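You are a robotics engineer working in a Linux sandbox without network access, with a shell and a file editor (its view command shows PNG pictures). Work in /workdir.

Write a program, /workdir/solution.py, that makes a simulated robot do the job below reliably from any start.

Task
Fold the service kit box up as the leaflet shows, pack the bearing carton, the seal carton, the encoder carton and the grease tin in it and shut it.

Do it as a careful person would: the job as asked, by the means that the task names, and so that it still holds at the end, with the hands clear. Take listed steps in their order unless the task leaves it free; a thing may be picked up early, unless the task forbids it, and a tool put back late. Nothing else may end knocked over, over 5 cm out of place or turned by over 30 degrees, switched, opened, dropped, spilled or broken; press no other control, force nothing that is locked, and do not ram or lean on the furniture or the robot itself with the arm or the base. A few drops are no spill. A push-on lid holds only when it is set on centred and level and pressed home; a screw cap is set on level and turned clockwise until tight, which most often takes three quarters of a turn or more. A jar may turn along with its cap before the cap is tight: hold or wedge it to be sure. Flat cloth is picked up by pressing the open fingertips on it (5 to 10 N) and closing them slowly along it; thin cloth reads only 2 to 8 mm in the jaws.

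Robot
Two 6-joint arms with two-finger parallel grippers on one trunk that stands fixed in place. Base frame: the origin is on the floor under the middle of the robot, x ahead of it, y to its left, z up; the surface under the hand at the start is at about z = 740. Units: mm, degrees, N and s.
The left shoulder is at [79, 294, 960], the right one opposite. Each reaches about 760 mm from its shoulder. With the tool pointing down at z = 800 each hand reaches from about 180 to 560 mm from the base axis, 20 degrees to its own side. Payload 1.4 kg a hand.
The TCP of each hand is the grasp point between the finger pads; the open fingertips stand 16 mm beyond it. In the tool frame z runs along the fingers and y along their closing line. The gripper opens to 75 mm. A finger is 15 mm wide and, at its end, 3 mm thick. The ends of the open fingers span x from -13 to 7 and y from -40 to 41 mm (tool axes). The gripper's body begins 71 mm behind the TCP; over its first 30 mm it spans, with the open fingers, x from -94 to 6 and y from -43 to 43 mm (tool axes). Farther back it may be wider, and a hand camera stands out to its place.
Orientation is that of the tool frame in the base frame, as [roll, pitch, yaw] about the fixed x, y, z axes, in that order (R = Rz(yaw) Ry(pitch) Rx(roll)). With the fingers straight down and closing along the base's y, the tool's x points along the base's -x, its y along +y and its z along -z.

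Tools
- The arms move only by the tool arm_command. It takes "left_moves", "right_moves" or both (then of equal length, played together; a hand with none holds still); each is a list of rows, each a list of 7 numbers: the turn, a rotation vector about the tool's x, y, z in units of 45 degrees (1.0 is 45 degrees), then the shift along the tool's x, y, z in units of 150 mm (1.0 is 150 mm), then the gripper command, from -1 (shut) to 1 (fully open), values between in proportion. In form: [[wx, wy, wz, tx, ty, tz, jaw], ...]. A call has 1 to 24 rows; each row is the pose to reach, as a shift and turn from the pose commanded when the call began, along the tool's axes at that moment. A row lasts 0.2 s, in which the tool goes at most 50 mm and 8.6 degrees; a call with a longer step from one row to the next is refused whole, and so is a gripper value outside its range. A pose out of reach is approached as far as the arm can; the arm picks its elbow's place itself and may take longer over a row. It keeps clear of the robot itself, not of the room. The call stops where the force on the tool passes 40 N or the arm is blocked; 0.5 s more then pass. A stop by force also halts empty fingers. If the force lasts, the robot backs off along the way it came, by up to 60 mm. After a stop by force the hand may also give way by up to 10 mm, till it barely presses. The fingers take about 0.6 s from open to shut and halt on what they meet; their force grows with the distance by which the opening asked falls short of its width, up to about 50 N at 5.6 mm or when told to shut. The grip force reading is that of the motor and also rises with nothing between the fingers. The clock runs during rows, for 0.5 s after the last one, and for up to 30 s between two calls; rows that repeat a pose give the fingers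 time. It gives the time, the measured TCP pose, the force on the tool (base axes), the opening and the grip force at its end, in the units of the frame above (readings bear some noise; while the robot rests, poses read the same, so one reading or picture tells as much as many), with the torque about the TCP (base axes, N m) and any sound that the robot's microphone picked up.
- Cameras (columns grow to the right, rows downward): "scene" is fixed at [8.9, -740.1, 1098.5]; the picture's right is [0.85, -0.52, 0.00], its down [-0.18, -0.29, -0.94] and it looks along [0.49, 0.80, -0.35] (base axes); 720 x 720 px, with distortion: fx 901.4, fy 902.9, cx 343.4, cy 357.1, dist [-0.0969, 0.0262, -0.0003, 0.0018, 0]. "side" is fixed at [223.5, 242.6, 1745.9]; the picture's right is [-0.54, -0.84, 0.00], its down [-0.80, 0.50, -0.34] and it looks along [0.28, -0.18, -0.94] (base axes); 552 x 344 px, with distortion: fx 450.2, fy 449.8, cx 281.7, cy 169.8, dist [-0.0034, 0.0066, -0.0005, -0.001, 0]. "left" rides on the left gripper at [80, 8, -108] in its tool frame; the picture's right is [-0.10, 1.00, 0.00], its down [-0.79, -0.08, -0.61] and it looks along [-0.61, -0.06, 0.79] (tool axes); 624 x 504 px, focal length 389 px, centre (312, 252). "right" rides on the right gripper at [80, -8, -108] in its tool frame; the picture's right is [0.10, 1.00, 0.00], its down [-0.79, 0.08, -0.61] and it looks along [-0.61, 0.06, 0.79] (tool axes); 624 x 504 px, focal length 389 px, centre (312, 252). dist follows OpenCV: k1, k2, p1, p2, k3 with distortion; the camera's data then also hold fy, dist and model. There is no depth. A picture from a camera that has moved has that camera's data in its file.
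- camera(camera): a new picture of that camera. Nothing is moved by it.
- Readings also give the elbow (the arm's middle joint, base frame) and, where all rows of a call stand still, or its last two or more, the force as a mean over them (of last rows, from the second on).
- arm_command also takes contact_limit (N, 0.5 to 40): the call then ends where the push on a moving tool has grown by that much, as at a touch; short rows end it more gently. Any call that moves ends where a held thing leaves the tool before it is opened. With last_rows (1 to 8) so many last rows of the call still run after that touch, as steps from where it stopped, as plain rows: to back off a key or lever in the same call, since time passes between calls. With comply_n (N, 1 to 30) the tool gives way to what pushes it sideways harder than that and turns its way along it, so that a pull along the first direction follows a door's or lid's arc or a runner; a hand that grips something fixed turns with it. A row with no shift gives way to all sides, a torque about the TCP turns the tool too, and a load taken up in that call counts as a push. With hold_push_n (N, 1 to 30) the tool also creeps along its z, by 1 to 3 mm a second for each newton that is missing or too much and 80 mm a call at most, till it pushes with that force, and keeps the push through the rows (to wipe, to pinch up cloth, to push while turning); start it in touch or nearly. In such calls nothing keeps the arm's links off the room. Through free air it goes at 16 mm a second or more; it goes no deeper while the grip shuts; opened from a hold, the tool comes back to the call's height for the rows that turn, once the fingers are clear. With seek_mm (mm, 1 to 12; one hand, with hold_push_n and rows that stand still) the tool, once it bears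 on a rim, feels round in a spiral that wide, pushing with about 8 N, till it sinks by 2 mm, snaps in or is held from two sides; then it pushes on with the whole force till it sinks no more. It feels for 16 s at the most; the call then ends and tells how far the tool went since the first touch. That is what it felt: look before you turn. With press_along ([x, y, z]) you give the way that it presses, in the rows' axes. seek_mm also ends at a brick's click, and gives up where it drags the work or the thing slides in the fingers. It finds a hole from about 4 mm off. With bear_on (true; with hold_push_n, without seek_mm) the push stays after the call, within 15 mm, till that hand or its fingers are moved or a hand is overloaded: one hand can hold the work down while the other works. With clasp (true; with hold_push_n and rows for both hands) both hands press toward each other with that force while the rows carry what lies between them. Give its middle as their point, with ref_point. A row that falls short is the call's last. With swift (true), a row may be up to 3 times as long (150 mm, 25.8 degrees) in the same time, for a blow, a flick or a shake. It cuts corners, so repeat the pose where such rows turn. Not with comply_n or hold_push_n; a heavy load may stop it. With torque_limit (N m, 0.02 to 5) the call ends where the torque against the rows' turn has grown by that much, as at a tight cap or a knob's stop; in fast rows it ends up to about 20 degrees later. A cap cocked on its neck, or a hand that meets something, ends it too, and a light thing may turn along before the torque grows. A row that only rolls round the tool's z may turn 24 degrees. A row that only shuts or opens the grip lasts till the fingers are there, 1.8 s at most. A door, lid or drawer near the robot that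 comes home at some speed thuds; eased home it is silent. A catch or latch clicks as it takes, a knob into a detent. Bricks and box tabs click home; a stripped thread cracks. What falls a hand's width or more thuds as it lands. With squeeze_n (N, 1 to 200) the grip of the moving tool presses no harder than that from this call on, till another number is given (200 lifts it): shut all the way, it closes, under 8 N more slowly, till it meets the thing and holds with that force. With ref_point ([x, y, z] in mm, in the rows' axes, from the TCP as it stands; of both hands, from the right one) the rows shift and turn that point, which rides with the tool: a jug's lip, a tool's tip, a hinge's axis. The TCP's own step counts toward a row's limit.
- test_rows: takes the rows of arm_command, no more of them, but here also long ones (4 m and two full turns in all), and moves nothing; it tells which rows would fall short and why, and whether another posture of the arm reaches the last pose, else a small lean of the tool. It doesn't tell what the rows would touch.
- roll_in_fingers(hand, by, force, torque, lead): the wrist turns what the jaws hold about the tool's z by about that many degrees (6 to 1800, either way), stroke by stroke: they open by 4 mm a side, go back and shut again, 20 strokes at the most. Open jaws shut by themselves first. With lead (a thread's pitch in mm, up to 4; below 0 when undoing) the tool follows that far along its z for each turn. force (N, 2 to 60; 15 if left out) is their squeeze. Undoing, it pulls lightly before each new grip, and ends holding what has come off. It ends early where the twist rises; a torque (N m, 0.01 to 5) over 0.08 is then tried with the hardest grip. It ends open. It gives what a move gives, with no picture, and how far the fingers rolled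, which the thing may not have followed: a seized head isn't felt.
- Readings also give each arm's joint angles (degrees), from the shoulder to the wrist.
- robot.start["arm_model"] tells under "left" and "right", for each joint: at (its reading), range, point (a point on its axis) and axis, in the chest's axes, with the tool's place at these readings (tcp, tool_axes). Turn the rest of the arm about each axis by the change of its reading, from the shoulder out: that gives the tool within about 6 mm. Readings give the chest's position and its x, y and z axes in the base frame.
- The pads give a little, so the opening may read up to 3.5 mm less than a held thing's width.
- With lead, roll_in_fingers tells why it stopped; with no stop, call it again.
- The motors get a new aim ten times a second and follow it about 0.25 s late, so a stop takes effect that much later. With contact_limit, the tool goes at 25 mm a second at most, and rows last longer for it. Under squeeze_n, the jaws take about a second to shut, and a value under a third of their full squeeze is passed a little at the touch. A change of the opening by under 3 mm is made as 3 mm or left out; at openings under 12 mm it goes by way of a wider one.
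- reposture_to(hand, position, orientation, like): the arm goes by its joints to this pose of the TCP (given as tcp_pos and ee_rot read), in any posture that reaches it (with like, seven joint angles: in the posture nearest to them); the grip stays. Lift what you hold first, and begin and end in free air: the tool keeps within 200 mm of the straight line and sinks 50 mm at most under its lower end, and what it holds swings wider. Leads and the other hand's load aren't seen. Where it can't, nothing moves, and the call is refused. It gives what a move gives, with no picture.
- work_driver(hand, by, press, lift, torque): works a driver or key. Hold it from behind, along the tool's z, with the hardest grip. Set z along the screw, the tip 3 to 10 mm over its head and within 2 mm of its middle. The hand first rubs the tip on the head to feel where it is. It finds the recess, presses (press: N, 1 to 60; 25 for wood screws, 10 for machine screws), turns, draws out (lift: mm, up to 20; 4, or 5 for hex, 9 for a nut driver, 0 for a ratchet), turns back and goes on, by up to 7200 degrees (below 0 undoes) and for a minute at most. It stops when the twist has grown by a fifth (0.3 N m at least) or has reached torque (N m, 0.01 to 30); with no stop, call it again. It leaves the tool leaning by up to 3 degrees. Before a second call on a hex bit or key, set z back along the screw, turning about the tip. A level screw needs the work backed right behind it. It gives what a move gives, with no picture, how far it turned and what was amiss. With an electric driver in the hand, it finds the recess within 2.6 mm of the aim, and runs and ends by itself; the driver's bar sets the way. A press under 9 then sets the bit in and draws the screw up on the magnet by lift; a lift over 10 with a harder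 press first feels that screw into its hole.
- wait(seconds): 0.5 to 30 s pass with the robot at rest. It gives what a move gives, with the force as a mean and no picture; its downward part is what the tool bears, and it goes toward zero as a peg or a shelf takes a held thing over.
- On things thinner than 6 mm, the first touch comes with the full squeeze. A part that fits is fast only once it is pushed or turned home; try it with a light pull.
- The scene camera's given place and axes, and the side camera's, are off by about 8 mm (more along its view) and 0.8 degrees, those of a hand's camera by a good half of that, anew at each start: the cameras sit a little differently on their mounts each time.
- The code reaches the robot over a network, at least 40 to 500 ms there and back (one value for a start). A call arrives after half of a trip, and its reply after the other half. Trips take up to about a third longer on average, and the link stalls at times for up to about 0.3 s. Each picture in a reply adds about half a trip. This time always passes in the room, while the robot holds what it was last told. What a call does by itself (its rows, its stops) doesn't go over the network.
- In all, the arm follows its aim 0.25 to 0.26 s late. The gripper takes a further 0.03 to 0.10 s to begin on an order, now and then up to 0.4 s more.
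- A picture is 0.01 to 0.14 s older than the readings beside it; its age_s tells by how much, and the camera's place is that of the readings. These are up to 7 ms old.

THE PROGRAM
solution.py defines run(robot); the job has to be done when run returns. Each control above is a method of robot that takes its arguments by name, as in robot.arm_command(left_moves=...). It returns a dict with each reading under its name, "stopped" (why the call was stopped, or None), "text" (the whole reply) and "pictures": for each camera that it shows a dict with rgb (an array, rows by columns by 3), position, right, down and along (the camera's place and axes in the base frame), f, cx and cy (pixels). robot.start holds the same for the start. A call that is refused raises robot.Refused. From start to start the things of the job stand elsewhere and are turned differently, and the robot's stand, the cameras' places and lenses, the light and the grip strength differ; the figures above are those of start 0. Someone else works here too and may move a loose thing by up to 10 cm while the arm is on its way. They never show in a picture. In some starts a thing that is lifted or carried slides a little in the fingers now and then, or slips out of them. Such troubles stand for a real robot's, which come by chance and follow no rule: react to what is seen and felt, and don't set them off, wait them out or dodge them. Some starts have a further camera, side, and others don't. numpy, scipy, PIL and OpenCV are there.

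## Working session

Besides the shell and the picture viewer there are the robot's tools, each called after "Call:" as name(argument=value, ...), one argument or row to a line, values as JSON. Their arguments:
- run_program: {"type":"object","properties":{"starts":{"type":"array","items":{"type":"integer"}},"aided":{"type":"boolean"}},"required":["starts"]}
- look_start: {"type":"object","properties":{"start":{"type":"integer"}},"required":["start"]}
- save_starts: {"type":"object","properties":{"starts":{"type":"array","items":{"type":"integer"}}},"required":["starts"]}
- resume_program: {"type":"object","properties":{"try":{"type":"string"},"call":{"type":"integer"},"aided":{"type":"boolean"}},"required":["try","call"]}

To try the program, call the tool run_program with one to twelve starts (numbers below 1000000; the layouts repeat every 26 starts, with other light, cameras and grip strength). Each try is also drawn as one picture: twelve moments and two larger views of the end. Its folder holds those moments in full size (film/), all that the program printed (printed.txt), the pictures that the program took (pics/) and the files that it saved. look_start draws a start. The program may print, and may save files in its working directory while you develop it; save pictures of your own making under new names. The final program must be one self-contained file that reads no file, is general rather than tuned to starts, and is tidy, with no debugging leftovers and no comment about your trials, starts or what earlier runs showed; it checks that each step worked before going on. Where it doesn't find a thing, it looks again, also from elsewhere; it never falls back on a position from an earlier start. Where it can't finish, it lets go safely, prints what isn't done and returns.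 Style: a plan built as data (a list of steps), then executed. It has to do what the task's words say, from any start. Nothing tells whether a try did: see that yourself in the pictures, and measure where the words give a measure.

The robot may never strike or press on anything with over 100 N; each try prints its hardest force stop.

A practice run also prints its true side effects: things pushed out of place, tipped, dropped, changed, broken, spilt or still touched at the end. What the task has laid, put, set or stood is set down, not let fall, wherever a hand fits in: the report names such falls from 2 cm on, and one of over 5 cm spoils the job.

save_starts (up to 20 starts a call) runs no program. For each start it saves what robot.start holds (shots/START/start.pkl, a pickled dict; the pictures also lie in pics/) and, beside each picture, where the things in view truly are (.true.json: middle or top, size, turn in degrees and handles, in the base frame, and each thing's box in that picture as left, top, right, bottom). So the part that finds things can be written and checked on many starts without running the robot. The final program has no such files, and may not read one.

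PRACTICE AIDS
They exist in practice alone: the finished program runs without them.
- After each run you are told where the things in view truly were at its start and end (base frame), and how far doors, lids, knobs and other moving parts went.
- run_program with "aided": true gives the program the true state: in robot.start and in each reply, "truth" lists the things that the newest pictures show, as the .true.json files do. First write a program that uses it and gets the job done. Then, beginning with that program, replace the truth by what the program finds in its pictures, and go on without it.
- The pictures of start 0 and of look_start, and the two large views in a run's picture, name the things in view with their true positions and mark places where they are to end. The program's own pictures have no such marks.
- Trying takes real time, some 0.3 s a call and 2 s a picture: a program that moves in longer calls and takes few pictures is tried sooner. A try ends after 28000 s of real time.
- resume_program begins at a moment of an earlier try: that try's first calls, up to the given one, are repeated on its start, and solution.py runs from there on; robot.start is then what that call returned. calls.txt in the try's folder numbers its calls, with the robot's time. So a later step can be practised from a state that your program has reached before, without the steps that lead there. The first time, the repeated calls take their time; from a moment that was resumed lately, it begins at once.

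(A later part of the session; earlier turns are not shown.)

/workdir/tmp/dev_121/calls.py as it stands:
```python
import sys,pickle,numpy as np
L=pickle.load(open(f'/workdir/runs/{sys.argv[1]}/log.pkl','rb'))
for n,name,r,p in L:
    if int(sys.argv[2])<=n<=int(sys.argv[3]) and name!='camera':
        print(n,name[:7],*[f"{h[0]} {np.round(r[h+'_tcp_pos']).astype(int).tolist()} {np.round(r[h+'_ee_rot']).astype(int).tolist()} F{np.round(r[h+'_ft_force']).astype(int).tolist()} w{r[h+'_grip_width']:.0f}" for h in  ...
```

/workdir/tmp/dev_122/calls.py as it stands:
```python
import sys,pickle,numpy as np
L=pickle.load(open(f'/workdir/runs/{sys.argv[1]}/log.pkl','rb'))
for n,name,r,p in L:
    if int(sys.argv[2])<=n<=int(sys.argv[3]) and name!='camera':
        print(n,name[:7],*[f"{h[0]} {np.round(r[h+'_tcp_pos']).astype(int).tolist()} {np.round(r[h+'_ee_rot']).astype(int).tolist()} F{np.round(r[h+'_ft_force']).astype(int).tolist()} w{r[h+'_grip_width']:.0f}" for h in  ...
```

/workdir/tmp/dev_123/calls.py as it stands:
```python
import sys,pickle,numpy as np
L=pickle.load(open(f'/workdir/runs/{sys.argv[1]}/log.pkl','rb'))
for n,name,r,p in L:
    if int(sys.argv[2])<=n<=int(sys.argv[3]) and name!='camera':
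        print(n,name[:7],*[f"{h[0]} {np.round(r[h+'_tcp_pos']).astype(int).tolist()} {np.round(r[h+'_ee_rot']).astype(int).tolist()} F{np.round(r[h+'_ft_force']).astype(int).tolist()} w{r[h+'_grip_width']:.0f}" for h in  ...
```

```bash
cd /workdir; cat dev/p7e_pack.py dev/p7f_main.py dev/p6_plan.py
```

```text
# ------------------------------------------------------------------ packing

CELLS = {"bearing carton": (-40, -30), "seal carton": (40, -27), "encoder carton": (-39, 35), "grease tin": (42, 37)}
CARRY_LEANS = (-20, 0, 15, 30, 40, 48)
PAD = vec(-1, 0, 9)


class Rake(Step):
    """Draw a thing nearer that the jaws cannot get round: the shut fingers lie over its far edge."""
    comfort = 7.0

    def touched(self):
        return [self.name]

    def outcome(self, box):
        return box

    def rough_effort(self, job, box, places):
        return np.maximum(450 - np.linalg.norm(places[:, :2] - job.things[self.name].centre[:2], axis=1), 0) / 100

    def workers(self, job, box):
        thing, ways = job.things[self.name], []
        for hand, lean, spin, beyond in product(HANDS, range(40, 69, 3), (0, -45, 45, -75, 75), (4, 9, 14)):
            toward = heading(ARM_BASE[hand] - thing.centre)
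            inward = rot(EZ, toward) @ EX
            behind = Goal(thing.centre + 3 * EZ - (thing.half[0] + beyond) * inward, tool_axes(toward, lean) @ rot(EZ, spin), 0)
            drawn = behind.shifted(100 * inward, force=-2 * EZ)
            ways.append(Way(hand, [behind.shifted(30 * EZ), behind, drawn, drawn.slack().shifted(50 * EZ)], lean / 15 - beyond / 10))
        return ways

    def act(self, job, way):
        above, behind, drawn, lifted = way.goals
        job.travel(way.hand, above)
        shift = job.aim(way.hand, above)
        job.move(way.hand, behind.shifted(shift, force=drawn.force), drawn.shifted(shift), step=10)
        job.note("raked", job.arms[way.hand].at(), job.arms[way.hand].load)
        job.move(way.hand, lifted)
        job.rest(way.hand)


class Carry(Step):
    """Pick up a carton or the tin, and set it down. The working ways are those of setting it down."""

    @staticmethod
    def astride(foot, facing, lean, jaw):
        """The middle of the pads over a place, and the fingertips just clear of it."""
        axes = tool_axes(facing, lean)
        return Goal(foot + (3.5 + (axes @ (PAD - tip_point(lean)))[2]) * EZ, axes, jaw, PAD)

    @staticmethod
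    def hover(down):
        """From here the hand's camera has the place in view."""
        return down.shifted(85 * EZ - 70 * down.axes[:, 2] * LEVEL)

    def grasp(self, thing, turn, lean):
        return self.astride(thing.centre - thing.half[2] * EZ, heading(thing.axes[:, 0]) + turn, lean, OPEN)

    def pickers(self, job):
        """A hand would rather not reach across to the other one's side."""
        thing, ways, round_ = job.things[self.name], [], "tin" in self.name
        for turn, lean, hand in product(range(0, 360, 15), CARRY_LEANS, HANDS):
            width, askew = 2 * thing.half[int((turn + 45) % 180 < 90)], 0 if round_ else abs(wrap(4 * turn)) / 4
            if width < 55 and askew < 20:
                down, across = self.grasp(thing, turn, lean), max(-np.sign(ARM_BASE[hand][1]) * thing.centre[1] - 150, 0)
                cost = abs(lean - 5) / 60 + askew / 10 + across / 50
                ways.append(Way(hand, [self.hover(down), down.shifted(85 * EZ), down], cost, (turn, lean, width)))
        return ways

    def takers(self, job, without=()):
        """The hands that can pick it up."""
        return {way.hand for way in rank(job.body, self.pickers(job), job.blocks([self.name, *without]), job.edge) if way.cost < 5}

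    def placer(self, box, hand, cost, *stance):
        down = self.setting(box, *stance)
        return Way(hand, [down.shifted(85 * EZ), down, self.hover(down)], cost, stance)

    def choose(self, job, box):
        """Of the picking's cost only that part counts which another place for the box might save."""
        picks, places = job.plan(self.pickers(job), box, [self.name]), job.plan(self.workers(job, box), box, self.touched())
        tilt = lambda a, b: abs(a.detail[1] - b.detail[1])
        pairs = [(a, b) for a, b in product(picks, places) if a.hand == b.hand and tilt(a, b) <= 20]
        if not pairs:
            raise Trouble("it cannot be both taken and set down")
        pick, place = min(pairs, key=lambda pair: pair[0].cost + pair[1].cost + tilt(*pair) / 8)
        return replace(pick, cost=pick.cost - picks[0].cost), place

    def act(self, job, pick, place):
        hand, arm, (turn, lean, width), before = pick.hand, job.arms[pick.hand], pick.detail, job.things[self.name]
        job.travel(hand, pick.goals[0])
        if not job.spot(self.name, job.look(hand), before.centre, 60):
            raise Trouble("it is not where it was")
        thing = job.things[self.name]
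        turned = wrap(2 * (heading(thing.axes[:, 0]) - heading(before.axes[:, 0]))) / 2
        if thing.half[0] - thing.half[1] < 3:
            turned, width = wrap(4 * turned) / 4, 2 * thing.half[0]
        if np.linalg.norm(thing.centre - before.centre) > 25 or abs(turned) > 20:
            raise Trouble("it has moved")
        down = self.grasp(replace(thing, axes=before.axes), turn + turned, lean)
        job.move(hand, down.shifted(55 * EZ))
        down = down.shifted(job.aim(hand, down.shifted(24 * EZ)))
        job.move(hand, down, step=15)
        job.move(hand, replace(down, jaw=0), hold=3, squeeze_n=20)
        job.note("  gripped", arm.width, width, arm.at(down.offset).round(), arm.load.round(1))
        if abs(arm.width - width) > 9 and abs(arm.width - 2 * thing.half[2]) > 4:
            raise Trouble("the fingers did not close on it")
        job.held[hand], width = self.name, arm.width
        job.move(hand, down.shifted(85 * EZ, jaw=0), carrying=True)
        job.travel(hand, replace(place.goals[0], jaw=0))
        job.look(hand)
        down = self.setting(job.box, *place.detail).shifted(25 * sind(abs(lean - place.detail[1])) * EZ, jaw=0)
        job.move(hand, down.shifted(60 * EZ), carrying=True)
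        down = down.shifted(job.aim(hand, down.shifted(26 * EZ)))
        job.move(hand, down.shifted(10 * EZ), replace(down, force=-5 * EZ), step=15, carrying=True)
        job.note("  set", arm.width, (arm.at(down.offset) - self.setting(job.box, *place.detail).point).round(), arm.load.round(1))
        job.held[hand], job.things[self.name] = None, replace(thing, centre=down.point * LEVEL + thing.centre[2] * EZ)
        down = replace(down, jaw=width + 14)
        job.move(hand, down, hold=2)
        job.move(hand, down.shifted(85 * EZ), self.hover(down))
        if not (job.spot(self.name, job.look(hand), down.point, 90) and self.done(job)):
            job.find(self.name)
        job.note("  at", ((job.things[self.name].centre - job.box.at(0, 0)) @ job.box.axes).round())


@dataclass
class Park(Carry):
    """Put a thing aside on the table, clear of the outlines through which the box is to slide."""
    outlines: np.ndarray = None

    def done(self, job):
        return self.name not in in_the_way(job, self.outlines)

    def touched(self):
        return [self.name]

    def setting(self, box, facing, lean, spot):
        return self.astride(spot, facing, lean, 60)

    def workers(self, job, box):
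        ways = []
        for hand in HANDS:
            costs = parking(job, self.name, hand, self.outlines)
            for k, facing, lean in product(np.argsort(costs)[:8], range(0, 360, 90), CARRY_LEANS):
                ways.append(self.placer(box, hand, costs[k], facing, lean, job.bare[k]))
        return ways

    def run(self, job):
        job.find(self.name)
        pick, place = self.choose(job, job.box)
        job.note("== park", self.name, pick.hand, job.things[self.name].centre.round(), place.detail, "%.1f %.1f" % (pick.cost, place.cost))
        job.make_room(pick)
        job.make_room(place)
        self.act(job, pick, place)
        if not self.done(job):
            raise Trouble(f"the {self.name} is still in the way")


class Pack(Carry):
    """Put a thing down in its corner of the box."""

    def done(self, job):
        """It lies in the box, clear of where the wings and the flap will come."""
        if not job.packed(self.name):
            return False
        thing = job.things[self.name]
        points = corners((-1, 1), (-1, 1), [0]) * thing.half * (0.8 if "tin" in self.name else 1) @ thing.axes.T + thing.centre
        return bool((np.abs((points - job.box.at(0, 4)) @ job.box.axes)[:, :2] < (83, 72)).all())

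    def touched(self):
        return CELLS

    def creases(self):
        return {}

    def progress(self, job):
        return 0.0

    def spoilt(self, job):
        return not self.done(job)

    def outcome(self, box):
        return box

    def prepare(self, job):
        job.find(self.name)
        for _ in range(3):
            near = min(np.linalg.norm((job.things[self.name].centre - base) * LEVEL) for base in ARM_BASE.values()) < 620
            if near or self.takers(job, PANELS):
                break
            rake = Rake(self.name)
            rake.act(job, *arrange(job, [rake], rake.comfort))
            job.find(self.name)

    def setting(self, box, facing, lean):
        return self.astride(box.at(*CELLS[self.name]), box.yaw + facing, lean, 60)

    def workers(self, job, box):
        stances = product(HANDS, range(0, 360, 90), CARRY_LEANS)
        return [self.placer(box, hand, 0.5 * ("encoder" in self.name and facing % 180 > 0), facing, lean) for hand, facing, lean in stances]


# ----------------------------------------------------------------- the plan

def make_plan(job):
    """The steps in the leaflet's order, but that the lid's wings and flap and the front wall's top are creased while
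    they lie flat. If no side is in easy reach, a wing or the flap comes first: the blank is then slid by it."""
    near, far = "-+" if cosd(job.box.yaw) > 0 else "+-"
    sides = [[Pinch(name, 35, STARTED), Fold(name, 66, 55)] for name in ("side" + near, "side" + far)]
    rims = [[Pinch(name, 35, STARTED), Fold(name, *angles)]
            for name, angles in (("wing" + far, (87, 83, 172)), ("wing" + near, (87, 83, 172)), ("flap", (68, 60, 130)))]
    ease = {steps[0].name: sum(effort(job, step, job.box)[0] for step in steps) for steps in sides + rims}
    easiest = lambda steps: ease[steps[0].name]
    sides.sort(key=easiest)
    plan = list(min(rims, key=easiest)) if easiest(sides[0]) > 2 * GOOD_ENOUGH else []
    plan += sides[0] + sides[1] + [Press(steps[0].name, 89, 85) for steps in sides]
    hem = Pinch("top", 20, 12)
    hem.optional = True
    plan.insert(2 * (effort(job, hem, job.box)[0] > hem.comfort), hem)
    plan += [Twist(f"{end} ear{mark}", 91, 83) for end in ("front", "back") for mark in (near, far)]
    plan += [Curl("top", 25, 21), Hoist("front", 28, 18), Roll("inner", 100, 90)]
    plan += sum(rims, []) + [Peel("back", 15, 11), Raise("back", 35, 27)]
    return plan + [Pack(name) for name in CELLS] + [Shut("lid", 90)]


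def first_handle(job, plan):
    """The two steps that most easily stand up a panel by which the blank can be slid."""
    pairs = [[next(s for s in plan if isinstance(s, kind) and s.name == name) for kind in (Pinch, Fold)] for name in HANDLES]
    cost = lambda step: 0 if step.done(job) else effort(job, step, job.box)[0] + 3 * step.setbacks + 2 * ("side" not in step.name)
    return min(pairs, key=lambda pair: sum(map(cost, pair)))


def attempt(job, steps):
    """Try the first of the steps once."""
    step, before = steps[0], steps[0].progress(job)
    job.whim, job.bent = 0.8 * max(step.setbacks - 1, 0), {}
    for hand in HANDS:
        job.body.align(hand)
    try:
        step.prepare(job)
        ways = arrange(job, steps, step.comfort + 3 * bool(step.tries) * (step.setbacks != 3))
        job.bent, job.unsure = step.creases(), False
        step.act(job, *ways)
        if job.unsure:
            job.note("UNSURE")
            job.review(job.bent)
    finally:
        step.tries += 1
        step.setbacks = step.setbacks + 1 if step.progress(job) < before + 3 else 0


def carry_out(job, plan):
    """Do the steps in their order, and go back to those whose work has come undone. Returns the steps that are left."""
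    todo, troubles = list(plan), 0
    while todo and troubles < ATTEMPTS:
        try:
            if troubles:
                job.review(job.bent)
                todo = [step for step in plan if step in todo or step.hopeful() and step.spoilt(job)]
                todo = todo if handles(job.box) else first_handle(job, plan) + todo
            step = todo[0]
            if step.done(job) or step.optional and not step.hopeful():
                step.optional, todo, troubles = True, todo[1:], 0
                job.ck()
            elif step.hopeful():
                attempt(job, todo)
                troubles = 0
            else:
                break
        except FAULTS as trouble:
            print(f"{todo[0]}: {trouble}")
            job.note("TROUBLE", todo[0], repr(trouble))
            job.let_go()
            troubles += 1
    return [step for step in plan if step in todo or isinstance(step, Pack) and not step.done(job)]


def run(robot):
    job = Job(robot)
    try:
        job.survey()
        left = carry_out(job, make_plan(job))
    except FAULTS as trouble:
        left = [f"any step ({trouble})"]
    job.let_go()
    print("Not done: " + ", ".join(map(str, left)) if left else "The box is folded, packed and shut.")


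# ---------------------------------------------------------------- planning

@dataclass
class Block:
    """Something in the room that the arms keep clear of."""
    centre: np.ndarray
    axes: np.ndarray
    half: np.ndarray
    loose: bool = True

    def gaps(self, points):
        beyond = np.maximum(np.abs((points - self.centre) @ self.axes) - self.half, 0)
        return np.sqrt((beyond * beyond).sum(-1))


def panel_blocks(box, without=()):
    blocks = []
    for name, (r, t) in list(box.frames().items())[1:]:
        low, high = PANELS[name].outline.min(0), PANELS[name].outline.max(0)
        if name not in without:
            blocks.append(Block(r @ (low + high) / 2 + t, r, (high - low + CARD * EZ) / 2, loose=False))
    return blocks


@dataclass
class Way:
    """One way for a hand to do its part: the poses it passes, and how unwelcome the way is."""
    hand: str
    goals: list
    cost: float = 0.0
    detail: object = None
    balls: np.ndarray = None


def unease(gap, scale=8.0):
    """Small where there is room to spare, and prohibitive where there is none."""
    return np.exp(-np.maximum(gap, 0) / scale) * 3 + (gap < 0) * (10 - gap)


PROHIBITIVE = 10.0
REST = {"left": vec(5, 8, 88, 80, 0, 0), "right": vec(-5, 8, 88, 80, 0, 0)}


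def other(hand):
    return HANDS[1 - HANDS.index(hand)]


def self_unease(told):
    return unease(trunk_gap(told) - 6) + unease(ball_gaps(told, told, HAND, UPPER) - 10)


def room_unease(points, blocks, leave):
    """The fingertips may come nearer to the table and the box by `leave`. It is below 0 where they hold a thing."""
    gaps = points[..., 2] - TABLE + leave * IS_TIP
    for block in blocks:
        gaps = np.minimum(gaps, block.gaps(points) + (min(leave, 0) if block.loose else leave) * IS_TIP)
    return unease((gaps - BULK).min(-1) - 2, 5.0)


def brink_unease(goals, edge):
    """For how near to the table's edge a fingertip comes that is to bear on the table."""
    tips = np.array([goals.tcp + TIP * goals.axes[..., 2] + (side * goals.jaw)[..., None] * goals.axes[..., 1] for side in (-0.5, 0.5)])
    return unease(np.where(tips[..., 2] < TABLE + 11, tips[..., 0] - edge - 2, 100).min((0, -1)), 7.0) * goals.force.any((-1, -2))


def strain(arm, goals):
    """How near the joints come to their ends, the arm to being blocked and the wrist to giving way, over a row of goals."""
    slack, turns, give = arm.demands(goals)
    room = np.minimum(joint_room(slack + turns), joint_room(slack)).min(-1)
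    overload = np.maximum(np.radians(np.abs(turns)) * JOINT_STIFFNESS - WRIST_TORQUE, 0)[..., 3:].max((-1, -2))
    return unease(room - 3, 6.0) + unease(1.22 * MOST_GIVE - give.max(-1), 20.0) + overload, slack + turns


def stacked(ways):
    return Goal.stack([Goal.stack(w.goals) for w in ways])


def rank(body, ways, blocks, edge, most=300):
    """The ways that are in reach and clear of everything, the best first."""
    ranked = []
    for hand in HANDS:
        own = [w for w in ways if w.hand == hand]
        if not own:
            continue
        goals = stacked(own)
        cost, told = strain(body.arms[hand], goals)
        cost += [w.cost for w in own] + brink_unease(goals, edge)
        keep = np.array([k for k in np.argsort(cost)[:2 * most] if cost[k] < PROHIBITIVE], int)
        if len(keep):
            points = [balls(hand, q[keep], goals.jaw[keep]) for q in (told, inverse(hand, goals.tcp, goals.axes))]
            cost = cost[keep] + self_unease(points[0]).max(1) + room_unease(points[1], blocks, 100).max(1)
            ranked += [replace(own[k], cost=c, balls=np.concatenate([p, q]))
                       for k, c, p, q in zip(keep, cost, *points) if c < PROHIBITIVE]
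    return sorted(ranked, key=lambda w: w.cost)[:most]


def strain_elsewhere(arm, ways, box, places, edge):
    """The least strain on an arm if the box, and its ways with it, lay at each of the places (x, y, yaw)."""
    own = [w for w in ways if w.hand == arm.name]
    own = own[::len(own) // 60 | 1]
    goals, costs = stacked(own), []
    for part in np.array_split(places, len(places) // 60 + 1):
        turn = rot(EZ, part[:, 2] - box.yaw)[:, None, None]
        point = apply(turn, goals.point - vec(*box.centre, 0)) + (part * (1, 1, 0))[:, None, None]
        moved = Goal(point, turn @ goals.axes, goals.jaw, goals.offset, apply(turn, goals.force), apply(turn, goals.moment))
        costs.append((strain(arm, moved)[0] + [w.cost for w in own] + brink_unease(moved, edge)).min(1))
    return np.concatenate(costs)


def best_pair(workers, helpers, extra):
    """The two ways, one for each hand, that go together best."""
    best, lowest = None, np.inf
    for worker in workers:
        costs = np.array([worker.cost + w.cost + extra(worker, w) if w.hand != worker.hand else np.inf for w in helpers])
        able = np.nonzero(costs < min(lowest, PROHIBITIVE))[0]
        if len(able):
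            theirs = np.array([helpers[k].balls for k in able])
            gaps = np.min([ball_gaps(own, theirs, OUTERMOST, OUTERMOST) for own in worker.balls], (0, 2))
            costs = costs[able] + unease(gaps - 10, 12.0)
            if costs.min() < min(lowest, PROHIBITIVE):
                helper, lowest = helpers[able[costs.argmin()]], costs.min()
                best = replace(worker, cost=lowest - helper.cost), helper
    if best is None:
        raise Trouble("the two hands do not both get there")
    return best


def route(body, hand, end, jaw, blocks, leave):
    """Joint angles to pass on a clear way to `end`, or None."""
    arm, idle = body.arms[hand], body.arms[other(hand)]
    start, chance = inverse(hand, *arm.commanded), np.random.default_rng(0)
    still = balls(idle.name, np.array([idle.q, inverse(idle.name, *idle.commanded)]), vec(idle.jaw, idle.jaw))

    def trouble(q):
        told, true = balls(hand, q, jaw), balls(hand, q + arm.error[:6], jaw) + arm.error[6:9]
        crowding = unease(ball_gaps(told[..., None, :, :], still, OUTERMOST, OUTERMOST).min(-1) - 12)
        return self_unease(told) + crowding + room_unease(true, blocks, leave)

    def excess(q):
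        """Only near its ends may the way be as tight as they are."""
        allowed = 1.5
        for tight, pose in zip(trouble(np.array([start, end])), (start, end)):
            near = np.linalg.norm(forward(hand, q)[0] - forward(hand, pose)[0], axis=-1) < 25
            allowed = np.maximum(allowed, (tight + 0.5) * near)
        return trouble(q) - allowed

    raised = lambda q, by: q + by * vec(0, -1, 0.1, 0.9, 0, 0)
    tries = [[(start, end)], [(raised(start, a), raised(end, b)) for a, b in product((6, 12, 20, 30), repeat=2)]]
    for spread in (8, 12, 25, 40):
        tries.append([tuple(raised(q, 14) + chance.normal(0, spread, 6) * (0.7, 0.5, 0.6, 0.8, 0.7, 1) for q in (start, end))
                      for _ in range(30)])
    for vias in tries:
        corners = np.clip([(start, *via, end) for via in vias], JOINT_LOW + 1, JOINT_HIGH - 1)
        worst = excess(np.linspace(corners[:, :-1], corners[:, 1:], 12, axis=2)).max((1, 2))
        length = np.abs(np.diff(corners, axis=1)).max(2).sum(1)
        for k in np.argsort(worst + length / 60):
            if worst[k] <= 0 and excess(np.linspace(corners[k, :-1], corners[k, 1:], 60, axis=1)).max() <= 0.3:
                return [q for q, before in zip(corners[k, 1:], corners[k]) if np.abs(q - before).max() > 0.1] or [end]
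    return None
```

```bash
cd /workdir; sed -n 420,470p runs/124_start99/trace.txt | cut -c1-260; echo; sed -n 380,412p runs/124_start82/trace.txt | cut -c1-260; echo; sed -n 428,458p runs/124_start78/trace.txt | cut -c1-260; grep -l "HACK no side" runs/124_*/trace.txt
```

```text
914 slide left side- (0, 1, 15) 0.2
917 look l  [[0, 1, -1]] [(91, 0)] box 562,2,15 d(-0,-3,0.1) s-=90 s+=89 fe-=90 fe+=90 be-=88(-3) be+=89 fr=90 to=81 in=98 ba=33 li=0 w-=85 w+=92 fl=64  t=1604/2564/0.4
928 look lss  [[-3, 0, 0]] [(88, 0), (364, 1), (461, 0)] box 508,1,15 d(-0,-2,0.1) s-=90 s+=89 fe-=90 fe+=90 be-=88(-3) be+=89 fr=90 to=81 in=98 ba=32 li=-0 w-=85 w+=92 fl=64  t=1616/2576/1.2
928 == pack bearing carton [('right', [180, 15, np.float64(44.0)], 0.0), ('right', [270, 15], 1.7)]
931 look r  [[0, 0, 0]] [(0, 0)] box 508,1,15 d(-0,-2,0.1) s-=90 s+=89 fe-=90 fe+=90 be-=88(-3) be+=89 fr=90 to=81 in=98 ba=32 li=-0 w-=85 w+=92 fl=64  t=1626/2587/0.2
936   gripped 43.5 44.0 [ 504. -482.  750.] [-0.1 -0.1  0.3]
939 look r  [[1, 0, -1]] [(74, 4)] box 507,0,15 d(-1,-3,-0.1) s-=90 s+=89 fe-=90 fe+=90 be-=88(-3) be+=89 fr=90 to=81 in=98 ba=32 li=-0 w-=85 w+=92 fl=64  t=1642/2597/0.4
944   set 43.5 [-3. -4. -4.] [-8.8 -5.2  4.5]
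947 look r  [[1, 0, -1]] [(89, 2)] box 506,-0,14 d(-2,-3,-0.7) s-=88 s+=89 fe-=90 fe+=90 be-=88(-3) be+=89 fr=90 to=81 in=98 ba=32 li=-0 w-=85 w+=92 fl=64  t=1651/2603/0.4
947   at [-44. -32.   8.]
947 CHECKPOINT 947
953 awkward pack seal carton 20.0 to [480. -40.] 0.0
953 slide left side- (0, 1, 15) 0.1
956 look l  [[0, 0, 0]] [(92, 0)] box 506,-1,15 d(-2,-4,-0.4) s-=88 s+=89 fe-=90 fe+=90 be-=88(-3) be+=89 fr=90 to=81 in=98 ba=32 li=-0 w-=85 w+=92 fl=64  t=1668/2631/0.5
967 look lss  [[-3, 0, 0]] [(84, 0), (367, 1), (550, 0)] box 484,-39,1 d(-0,-4,0.6) s-=89 s+=89 fe-=90 fe+=90 be-=88(-3) be+=89 fr=90 to=80 in=99 ba=32 li=-0 w-=85 w+=92 fl=64  t=1681/2644/1.3
967 == pack seal carton [('right', [180, 30, np.float64(46.0)], 0.3), ('right', [270, 30], 1.9)]
970 look r  [[0, 0, 0]] [(0, 0)] box 484,-39,1 d(-0,-4,0.6) s-=89 s+=89 fe-=90 fe+=90 be-=88(-3) be+=89 fr=90 to=80 in=99 ba=32(-3) li=-0 w-=85 w+=92 fl=64  t=1691/2651/0.2
975   gripped 44.8 50.0 [ 427. -438.  752.] [-1.3  0.7  1.4]
978 look r  [[0, -1, 0]] [(34, 1)] box 484,-38,0 d(-0,-3,0.3) s-=89 s+=89 fe-=90 fe+=90 be-=88(-3) be+=89 fr=90 to=80 in=99 ba=32 li=-0 w-=85 w+=92 fl=64  t=1706/2659/0.3
983   set 44.8 [-4. -1.  0.] [4.7 0.9 4.1]
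986 look r  [[0, -1, 1]] [(79, 0)] box 484,-38,0 d(0,-3,0.5) s-=89 s+=89 fe-=90 fe+=90 be-=88 be+=89 fr=90 to=80 in=99 ba=32 li=-0 w-=85 w+=92 fl=64  t=1716/2665/0.4
986   at [ 36. -29.   8.]
986 CHECKPOINT 986
992 == pack encoder carton [('left', [180, 40, np.float64(46.0)], 0.8), ('left', [90, 30], 2.6)]
995 look l  [[0, 0, 0]] [(0, 0)] box 484,-38,0 d(0,-3,0.5) s-=89 s+=89 fe-=90 fe+=90 be-=88 be+=89 fr=90 to=80 in=99 ba=32 li=-0 w-=85 w+=92 fl=64  t=1728/2681/0.4
1001   gripped 45.6 46.0 [722. 335. 756.] [4.1 0.2 0.1]
1002 TROUBLE pack encoder carton Trouble('the left arm has no clear way back')
1013 look ssl  [[0, 1, 0]] [(367, 1), (565, 0), (194, 0)] box 485,-40,1 d(1,-5,0.5) s-=89 s+=89 fe-=90 fe+=90 be-=88 be+=89 fr=90 to=80 in=99 ba=32 li=-0 w-=85 w+=92 fl=64  t=1755/2703/1.2
1019 TROUBLE pack encoder carton Trouble('it is out of reach')
1029 look ssl  [[0, 0, 0]] [(365, 1), (566, 1), (195, 0)] box 485,-40,1 d(1,-5,0.5) s-=89 s+=89 fe-=90 fe+=90 be-=88 be+=89 fr=90 to=80 in=99 ba=32 w-=85 w+=92 fl=64  t=1777/2737/1.5
1035 TROUBLE pack encoder carton Trouble('it is out of reach')
1045 look ssl  [[0, 0, 0]] [(369, 1), (573, 1), (195, 0)] box 485,-40,1 d(1,-5,0.5) s-=89 s+=89 fe-=90 fe+=90 be-=88 be+=89 fr=90 to=80 in=99 ba=32 w-=85 w+=92 fl=64  t=1800/2770/1.4
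1051 TROUBLE pack encoder carton Trouble('it is out of reach')
1061 look ssl  [[0, 0, 0]] [(367, 2), (566, 1), (199, 0)] box 484,-40,1 d(0,-5,0.5) s-=89 s+=89 fe-=90 fe+=90 be-=88 be+=89 fr=90 to=80 in=99 ba=32 w-=85 w+=92 fl=64  t=1823/2810/1.3
1067 TROUBLE pack encoder carton Trouble('it is out of reach')
1077 look ssl  [[0, 0, 0]] [(369, 1), (566, 1), (196, 0)] box 485,-40,1 d(1,-5,0.5) s-=89 s+=89 fe-=90 fe+=90 be-=88 be+=89 fr=90 to=80 in=99 ba=32 w-=85 w+=92 fl=64  t=1846/2847/1.3
1083 TROUBLE pack encoder carton Trouble('it is out of reach')
1093 look ssl  [[0, 0, 0]] [(369, 1), (572, 2), (197, 0)] box 484,-40,1 d(0,-5,0.6) s-=89 s+=89 fe-=90 fe+=90 be-=88 be+=89 fr=90 to=80 in=99 ba=32 w-=85 w+=92 fl=64  t=1868/2876/1.5
1093 LEFT ['pack encoder carton', 'pack grease tin', 'shut lid']

840 == shut lid [('right', (0, 1, 10), 0.5), ('left', [], 2.2)]
842 look l  [[2, 0, -2]] [(17, 5)] box 504,6,165 d(-8,-1,0.6) s-=89 s+=89 fe-=90 fe+=90 be-=89 be+=89(-6) fr=90 to=82 in=98 ba=32 w-=93 w+=88 fl=66  t=1478/2526/0.4
847 look r  [[0, 0, 0]] [(0, 4)] box 504,6,165 d(-7,0,-0.4) s-=89 s+=89 fe-=90 fe+=90 be-=89 be+=89(-6) fr=90 to=82 in=98 ba=33 w-=93 w+=88 fl=66  t=1488/2532/0.2
850   slope 50 [-0. -1. -1.] [ 4. -2. -3.] rlw=88 rbe=89 bw=49 rfe=90 fw=90 wt=82 rs=89 lf=66 iw=98 ls=89 llw=93 lfe=90 lbe=89 @511,6,165
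851   slope 70 [ 1. -1. -1.] [ 0. -1.  0.] rlw=88 rbe=89 l=3 bw=65 rfe=90 fw=90 wt=82 rs=89 lf=66 iw=98 ls=89 llw=93 lfe=90 lbe=89 @511,6,165
852   slope 88 [ 1. -2. -3.] [-6. -2.  2.] rlw=88 rbe=89 l=5 bw=82 rfe=90 fw=90 wt=82 rs=89 lf=66 iw=98 ls=89 llw=93 lfe=90 lbe=89 @511,6,165
853   slope 104 [ 1. -2. -4.] [-7. -3. -0.] rlw=88 rbe=89 l=12 bw=90 rfe=90 fw=90 wt=82 rs=89 lf=66 iw=98 ls=89 llw=93 lfe=90 lbe=89 @511,6,165
854   slope 120 [ 0. -3. -6.] [ 3. -1.  2.] rlw=88 rbe=90 l=28 bw=90 rfe=90 fw=90 wt=82 rs=89 lf=66 iw=98 ls=89 llw=93 lfe=90 lbe=90 @512,7,165
855   slope 135 [-1. -4. -8.] [-3. -2.  2.] rlw=88 rbe=90 l=43 bw=90 rfe=90 fw=90 wt=82 rs=89 lf=66 iw=98 ls=89 llw=93 lfe=90 lbe=90 @512,7,165
857   slope 144 [-2. -4. -8.] [-6. -2.  4.] rlw=88 rbe=90 l=52 bw=90 rfe=90 fw=90 wt=82 rs=89 lf=66 iw=98 ls=89 llw=93 lfe=90 lbe=90 @512,7,165
858   slope 150 [-2. -3. -7.] [-2. -2.  6.] rlw=88 rbe=90 l=61 bw=90 rfe=90 fw=90 wt=82 rs=89 lf=66 iw=98 ls=89 llw=93 lfe=90 lbe=90 @512,7,165
860 look l ba,li [[0, 2, 0]] [(10, 3), (241, 0)] box 504,7,165 d(-8,-0,0.0) s-=89 s+=89 fe-=90 fe+=90 be-=90 be+=90(-8) fr=90 to=82 in=98 ba=90(-9) li=61(+8) w-=93 w+=88 fl=66  t=1502/2555/2.8
860 CHECKPOINT 860
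860 HACK lid given up
861 TROUBLE shut lid Trouble('hack')
870 look sr ba,li [[0, 2, 1]] [(138, 8), (190, 7)] box 503,9,165 d(-9,0,0.9) s-=89 s+=89 fe-=90 fe+=90 be-=89 be+=89(-7) fr=90 to=82 in=98 ba=47 li=32 w-=93 w+=88 fl=66  t=1524/2607/11.1
872 awkward shut lid 20.0 to [505.   0.] 180.0
872 slide left side+ (0, 1, 15) 0.1
875 look l  [[-1, -2, 0]] [(92, 0)] box 502,8,164 d(-10,-1,0.5) s-=89 s+=89 fe-=90 fe+=90 be-=89 be+=89(-7) fr=90 to=82 in=98 ba=47 li=32 w-=93 w+=88 fl=66  t=1552/2633/0.4
884 look ls  [[2, 3, 0]] [(177, 0), (173, 0)] box 506,1,179 d(-8,1,-0.0) s-=89 s+=90 fe-=90 fe+=90 be-=89 be+=89(-7) fr=90 to=82 in=98 ba=47 li=31 w-=93 w+=88 fl=66  t=1564/2643/0.9
884 == shut lid [('right', (0, 1, 10), 0.3), ('left', [], 0.1)]
887 look l  [[-1, -1, 0]] [(20, 17), (176, 0)] box 505,0,179 d(-9,0,0.1) s-=89 s+=90 fe-=90 fe+=90 be-=89 be+=89(-7) fr=90 to=82 in=98 ba=47 li=31 w-=93 w+=88 fl=66  t=1568/2649/1.2
893 look r  [[0, 0, 0]] LOST box 505,0,179 d(-9,0,0.1) s-=89 s+=90 fe-=90 fe+=90 be-=89 be+=89(-7) fr=90 to=82 in=98 ba=47 li=31 w-=93 w+=88 fl=66  t=1579/2678/6.2
893 TROUBLE shut lid Trouble('the box does not look as it should')
902 look sr ba,li [[1, 1, 0]] [(188, 1), (230, 4)] box 505,2,179 d(-9,2,0.4) s-=89 s+=90 fe-=90 fe+=90 be-=89 be+=89(-7) fr=90 to=82 in=98 ba=47 li=31(+3) w-=93 w+=88 fl=66  t=1599/2717/9.8
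904 == shut lid [('right', (0, 1, 10), 0.3), ('left', [], 0.1)]
907 look l  [[0, -3, 0]] [(25, 16), (178, 0)] box 505,-0,179 d(-9,-0,-0.0) s-=89 s+=90 fe-=90 fe+=90 be-=89 be+=89(-7) fr=90 to=82 in=98 ba=47 li=31 w-=93 w+=88 fl=66  t=1616/2731/1.1
913 look r  [[0, 0, 0]] LOST box 505,-0,179 d(-9,1,-0.0) s-=89 s+=90 fe-=90 fe+=90 be-=89 be+=89(-7) fr=90 to=81 in=98 ba=47 li=31 w-=93 w+=88 fl=66  t=1627/2754/5.7
913 TROUBLE shut lid Trouble('the box does not look as it should')
922 look sr ba,li [[2, 0, 0]] [(182, 2), (237, 5)] box 505,1,179 d(-9,2,0.4) s-=89 s+=90 fe-=90 fe+=90 be-=89 be+=89(-7) fr=90 to=81 in=98 ba=46 li=31 w-=93 w+=88 fl=66  t=1646/2800/10.8
924 == shut lid [('right', (0, 1, 10), 0.3), ('left', [], 0.3)]
927 look l  [[0, -2, 0]] [(23, 16), (176, 0)] box 505,-1,179 d(-9,0,0.1) s-=89 s+=90 fe-=90 fe+=90 be-=89 be+=89(-7) fr=90 to=81 in=98 ba=47 li=31 w-=93 w+=88 fl=66  t=1665/2815/1.1
934 look r  [[0, 0, 0]] LOST box 505,-1,179 d(-9,1,0.1) s-=89 s+=90 fe-=90 fe+=90 be-=89 be+=89(-7) fr=90 to=81 in=98 ba=46 li=31 w-=93 w+=88 fl=66  t=1676/2838/5.6

933   at [ 35. -30.   8.]
933 CHECKPOINT 933
939 == pack encoder carton [('left', [180, 15, np.float64(46.0)], 0.0), ('left', [90, 15], 1.7)]
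942 look l  [[0, 0, 0]] [(0, 0)] box 434,41,15 d(-8,-6,-0.2) s-=90 s+=89 fe-=90 fe+=90 be-=88(-4) be+=89 fr=90 to=82 in=97 ba=32 li=-0(+3) w-=93 w+=89 fl=68  t=1546/2696/0.2
948   gripped 45.6 46.0 [436. 555. 751.] [ 0.4 -0.3  0.4]
951 look l  [[1, -1, -1]] [(111, 0)] box 432,42,15 d(-10,-5,0.2) s-=90 s+=89 fe-=90 fe+=90 be-=88(-4) be+=89 fr=90 to=82 in=97 ba=32 li=-0(+3) w-=93 w+=89 fl=68  t=1560/2704/0.3
956   set 45.6 [-3.  1. -1.] [-1.4  1.8  5.4]
959 look l  [[0, 0, 0]] [(117, 0)] box 432,42,15 d(-10,-5,0.1) s-=90 s+=89 fe-=90 fe+=90 be-=88(-4) be+=89 fr=90 to=82 in=97 ba=32 li=-0(+3) w-=93 w+=89 fl=68  t=1568/2711/0.3
959   at [-40.  33.  10.]
959 CHECKPOINT 959
965 TROUBLE pack grease tin Trouble('it is out of reach')
975 look ssl  [[-1, 1, 0]] [(286, 1), (407, 1), (183, 0)] box 434,40,15 d(-8,-7,-0.3) s-=90 s+=89 fe-=90 fe+=90 be-=88(-4) be+=89 fr=90 to=82 in=97 ba=32 li=-0(+3) w-=93 w+=89 fl=68  t=1588/2749/1.0
981 TROUBLE pack grease tin Trouble('it is out of reach')
991 look ssl  [[0, 0, 0]] [(289, 1), (402, 1), (182, 0)] box 434,40,15 d(-8,-7,-0.3) s-=90 s+=89 fe-=90 fe+=90 be-=88(-4) be+=89 fr=90 to=82 in=97 ba=32 li=-0(+3) w-=93(-3) w+=89 fl=68  t=1609/2786/1.4
997 TROUBLE pack grease tin Trouble('it is out of reach')
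1007 look ssl  [[0, 0, 0]] [(292, 1), (406, 1), (181, 0)] box 434,40,15 d(-8,-7,-0.3) s-=90 s+=89 fe-=90 fe+=90 be-=88(-4) be+=89 fr=90 to=82 in=97 ba=32 li=-0(+3) w-=93(-3) w+=89 fl=68  t=1630/2831/1.2
1013 awkward pack grease tin 20.0 to [380.  80.] -15.0
1013 slide right side- (0, -1, 15) 0.2
1016 look r  [[3, 0, 0]] [(61, 0)] box 432,39,15 d(-10,-8,-0.2) s-=90 s+=89 fe-=90 fe+=90 be-=88(-4) be+=89 fr=90 to=82 in=97 ba=32 li=-0(+3) w-=93(-3) w+=89 fl=68  t=1648/2858/0.3
1027 look rss  [[-3, -1, -1]] [(146, 0), (257, 0), (377, 0)] box 383,80,-15 d(-10,-7,-0.4) s-=90 s+=89 fe-=90 fe+=90 be-=88(-4) be+=88 fr=90 to=82 in=97 ba=32 li=-0(+3) w-=93 w+=89 fl=68  t=1661/2869/1.1
1027 == pack grease tin [('left', [150, 48, np.float64(46.0)], 0.0), ('left', [270, 30], 6.0)]
1030 look l  [[0, 0, 0]] [(0, 0)] box 383,80,-15 d(-10,-7,-0.4) s-=90 s+=89 fe-=90 fe+=90 be-=88(-4) be+=88 fr=90 to=82 in=97 ba=32 li=-0(+3) w-=93 w+=89 fl=68  t=1669/2873/0.2
1036   gripped 44.9 46.0 [713. 287. 753.] [-3.6  0.3  0.3]
1039 look l  [[0, -2, 0]] [(38, 5)] box 384,81,-15 d(-9,-6,0.2) s-=90 s+=89 fe-=90 fe+=90 be-=88(-4) be+=88 fr=90 to=82 in=97 ba=32 li=-0(+3) w-=93 w+=89 fl=68  t=1684/2882/0.4
1044   set 44.9 [-4.  1.  1.] [-1.  -0.2  3.3]
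1047 look l  [[1, 0, 0]] [(67, 5)] box 383,81,-15 d(-10,-6,0.0) s-=90 s+=89 fe-=90 fe+=90 be-=88(-3) be+=88 fr=90 to=82 in=97 ba=32 li=-0(+3) w-=93 w+=89 fl=68  t=1692/2888/0.3
1047   at [38. 33.  9.]
1047 CHECKPOINT 1047
1049 == shut lid [('left', (0, -1, 40), 1.5), ('right', [], 0.1)]
1052 look r  [[-1, 2, 1]] [(38, 1)] box 382,80,-14 d(-11,-7,0.7) s-=90 s+=89 fe-=90 fe+=90 be-=88(-3) be+=88 fr=90 to=82 in=97 ba=32 li=-0(+3) w-=93 w+=89 fl=68  t=1701/2893/0.4
1059 look l  [[-8, -2, 0]] [(1, 24), (181, 11), (397, 0)] box 382,82,-16 d(-11,-7,-0.9) s-=90 s+=89 fe-=90 fe+=90 be-=88(-3) be+=88 fr=90 to=82 in=97 ba=23(+4) li=-2(+4) w-=93 w+=89 fl=68  t=1711/2903/1.1
runs/124_start82/trace.txt
runs/124_start91/trace.txt
runs/124_start95/trace.txt
```

```bash
cd /workdir; cat tmp/d2.py tmp/d4.py tmp/d5.py; ls runs/124_start99 | head -80 | tr '\n' ' '; python3 dev/calls.py 124_start99 985 1010 left | cut -c1-220 | head -60
```

```text
exec(open('/workdir/dev/dry.py').read())
def at_ck(run,n):
    R=Replay(run); k=max(int(f.split('_')[-1][:-4]) for f in glob.glob(R.dir+'/ck_*.pkl') if int(f.split('_')[-1][:-4])<=n)
    j=R.job(); j.note=print; set_state(j,pickle.load(open(f'{R.dir}/ck_{k}.pkl','rb'))[0]); return j
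def why(job,step):
    box=job.box
    places = np.array(list(product(range(330, 570, 25), range(-200, 201, 40), np.arange(-75, 76, 15) + 180 * round(box.yaw / 180))), float)
    boxes = [replace(box, centre=p[:2], yaw=p[2]) for p in places]
    rough=rough_effort(job,step,box,places); out=[]
    for k in np.argsort(rough):
        if rough[k]>8 or len(out)>9: break
        if overhangs(boxes[k],job.edge) or crowding(job,box,boxes[k])>=10: continue
        c=effort(job,step,boxes[k])[0]
        if c<10: out.append((round(c,1),places[k].tolist(),round(rough[k],1),round(float(crowding(job,box,boxes[k])),1)))
    print(box.centre,box.yaw,job.edge,{n[0]:t.centre[:2].round().tolist() for n,t in job.things.items()})
    for o in sorted(out)[:12]: print('  ',o)
    print(len(out),(rough<8).sum(),flush=True); b=better_place(job,[step],20); print('better',b and (b.centre,b.yaw),flush=True)
if __name__=='__main__':
    for run,n in (('121_start21',701),('121_start25',656),('121_start15',717),('121_start13',646)):
        why(at_ck(run,n),Pinch('wing-',35,30))
__name__='x'
exec(open('/workdir/tmp/d2.py').read())
import re
def step_of(j,name):
    global effort
    keep=effort; effort=lambda *a:(0,None); plan=make_plan(j); effort=keep
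    k=[str(s) for s in plan].index(name); return plan[k:]
def show(run,n,name):
    j=at_ck(run,n); j.bare=np.array([vec(x,y,TABLE) for x in np.arange(j.edge+70,680,40) for y in range(-520,481,40) if abs(y)>200])
    t=time.time(); steps=step_of(j,name) if isinstance(name,str) else [name]; c=effort(j,steps[0],j.box)[0]
    print(run,n,steps[0],'box',j.box.centre,'%.0f'%j.box.yaw,'edge',j.edge,{k[0]:v.centre[:2].round().tolist() for k,v in j.things.items()},'cost %.1f'%c)
    if c<=steps[0].comfort: return
    b=better_place(j,steps,c)
    if b is None: print('   NO PLACE'); return
    o=swept(j.box,b); names=in_the_way(j,o); print('   ->',b.centre,b.yaw,'%.1f'%effort(j,steps[0],b)[0],names,'%.0fs'%(time.time()-t),flush=True)
    for nm in names:
        try: p,q=Park(nm,outlines=o).choose(j,j.box); print('      park',nm,p.hand,p.detail,q.detail,'%.1f %.1f'%(p.cost,q.cost)); j.things[nm]=replace(j.things[nm],centre=q.detail[2]+9*EZ)
        except Trouble as e: print('      PARK FAILS',nm,e)
if sys.argv[1]=='a':
    show('123_start77',595,'pinch wing+'); show('123_start69',918,'pack grease tin'); show('123_start60',959,Rake('grease tin')); show('123_start62',890,Rake('bearing carton'));show('122_start40',925,Rake('seal carton'))
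else:
  for a in sys.argv[2:]:
    run,n=a.split('@'); n=int(n); l=[l for l in open(f'/workdir/runs/{run}/trace.txt') if 'awkward' in l and int(l.split()[0])<=n][-1]; m=re.match(r'\d+ awkward (.*?) [\d.]+ to',l)
    show(run,n,m[1]); print('   was',l.strip())
__name__='x'
exec(open('/workdir/tmp/d2.py').read())
j=at_ck('123_start60',959); p=Pack('grease tin')
for bl in (j.blocks(['grease tin']),[j.things['leaflet']],[]):
    print([(w.hand,w.detail[:2],round(w.cost,1)) for w in rank(j.body,p.pickers(j),bl,j.edge)[:3]])
b=better_place(j,[p],20); print(b and (b.centre,b.yaw,effort(j,p,b)[0]))
j=at_ck('123_start69',918); p=Pack('grease tin'); print([(w.hand,w.detail[:2],round(w.cost,1)) for w in p.choose(j,j.box)])
calls.txt ck_115.pkl ck_135.pkl ck_16.pkl ck_227.pkl ck_247.pkl ck_279.pkl ck_300.pkl ck_350.pkl ck_395.pkl ck_427.pkl ck_446.pkl ck_464.pkl ck_49.pkl ck_521.pkl ck_540.pkl ck_578.pkl ck_610.pkl ck_625.pkl ck_644.pkl ck_693.pkl ck_734.pkl ck_795.pkl ck_838.pkl ck_878.pkl ck_908.pkl ck_947.pkl ck_986.pkl film film.png log.pkl look_101.pkl look_1010.pkl look_1026.pkl look_1042.pkl look_1058.pkl look_1074.pkl look_1090.pkl look_113.pkl look_118.pkl look_133.pkl look_139.pkl look_147.pkl look_151.pkl look_162.pkl look_166.pkl look_177.pkl look_181.pkl look_19.pkl look_192.pkl look_197.pkl look_209.pkl look_214.pkl look_225.pkl look_230.pkl look_245.pkl look_250.pkl look_261.pkl look_266.pkl look_277.pkl look_282.pkl look_298.pkl look_303.pkl look_306.pkl look_31.pkl look_322.pkl look_325.pkl look_331.pkl look_334.pkl look_347.pkl look_354.pkl look_357.pkl look_36.pkl look_370.pkl look_377.pkl look_380.pkl look_392.pkl look_399.pkl look_408.pkl look_412.pkl 985 arm_com l [340, 323, 1012] [-180, 4, -175] F[1, -1, 0] w75 
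987 repostu l [340, 324, 1012] [-180, 4, -175] F[0, -1, -1] w75 
988 repostu l [340, 324, 1012] [-180, 4, -175] F[1, 0, 0] w75 
993 arm_com l [339, 324, 1012] [-180, 4, -175] F[0, 0, 0] w75 
994 arm_com l [656, 345, 854] [177, 42, 177] F[7, 1, 0] w75 
996 arm_com l [717, 343, 827] [176, 43, 173] F[-11, -1, 1] w75 
997 arm_com l [712, 342, 785] [176, 42, 174] F[9, 0, -2] w75 
998 arm_com l [714, 342, 789] [177, 42, 174] F[-12, -1, 0] w75 
999 arm_com l [718, 339, 797] [176, 43, 173] F[12, 1, -2] w75 
1000 arm_com l [717, 338, 777] [176, 43, 173] F[7, 1, 0] w75 
1001 arm_com l [715, 338, 768] [176, 42, 173] F[4, 0, 0] w46 
1002 arm_com l [668, 336, 772] [179, 29, 175] F[11, 0, 0] w46 
1003 arm_com l [669, 336, 769] [179, 30, 175] F[5, 0, 8] w46 
1004 arm_com l [636, 336, 828] [180, 26, 175] F[3, 0, 0] w75 
1005 arm_com l [637, 336, 829] [180, 26, 175] F[-3, -1, -1] w75 
1006 arm_com l [339, 324, 1012] [-180, 4, -176] F[5, -1, 3] w75 
1007 arm_com l [339, 324, 1012] [-180, 4, -176] F[2, 0, 1] w75 
1008 arm_com l [339, 324, 1012] [-180, 4, -176] F[2, 0, 1] w75 
1009 arm_com l [339, 324, 1012] [-180, 4, -176] F[2, 0, 1] w75 
1010 arm_com l [371, 21, 931] [180, 33, 148] F[1, -1, 2] w75 
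```

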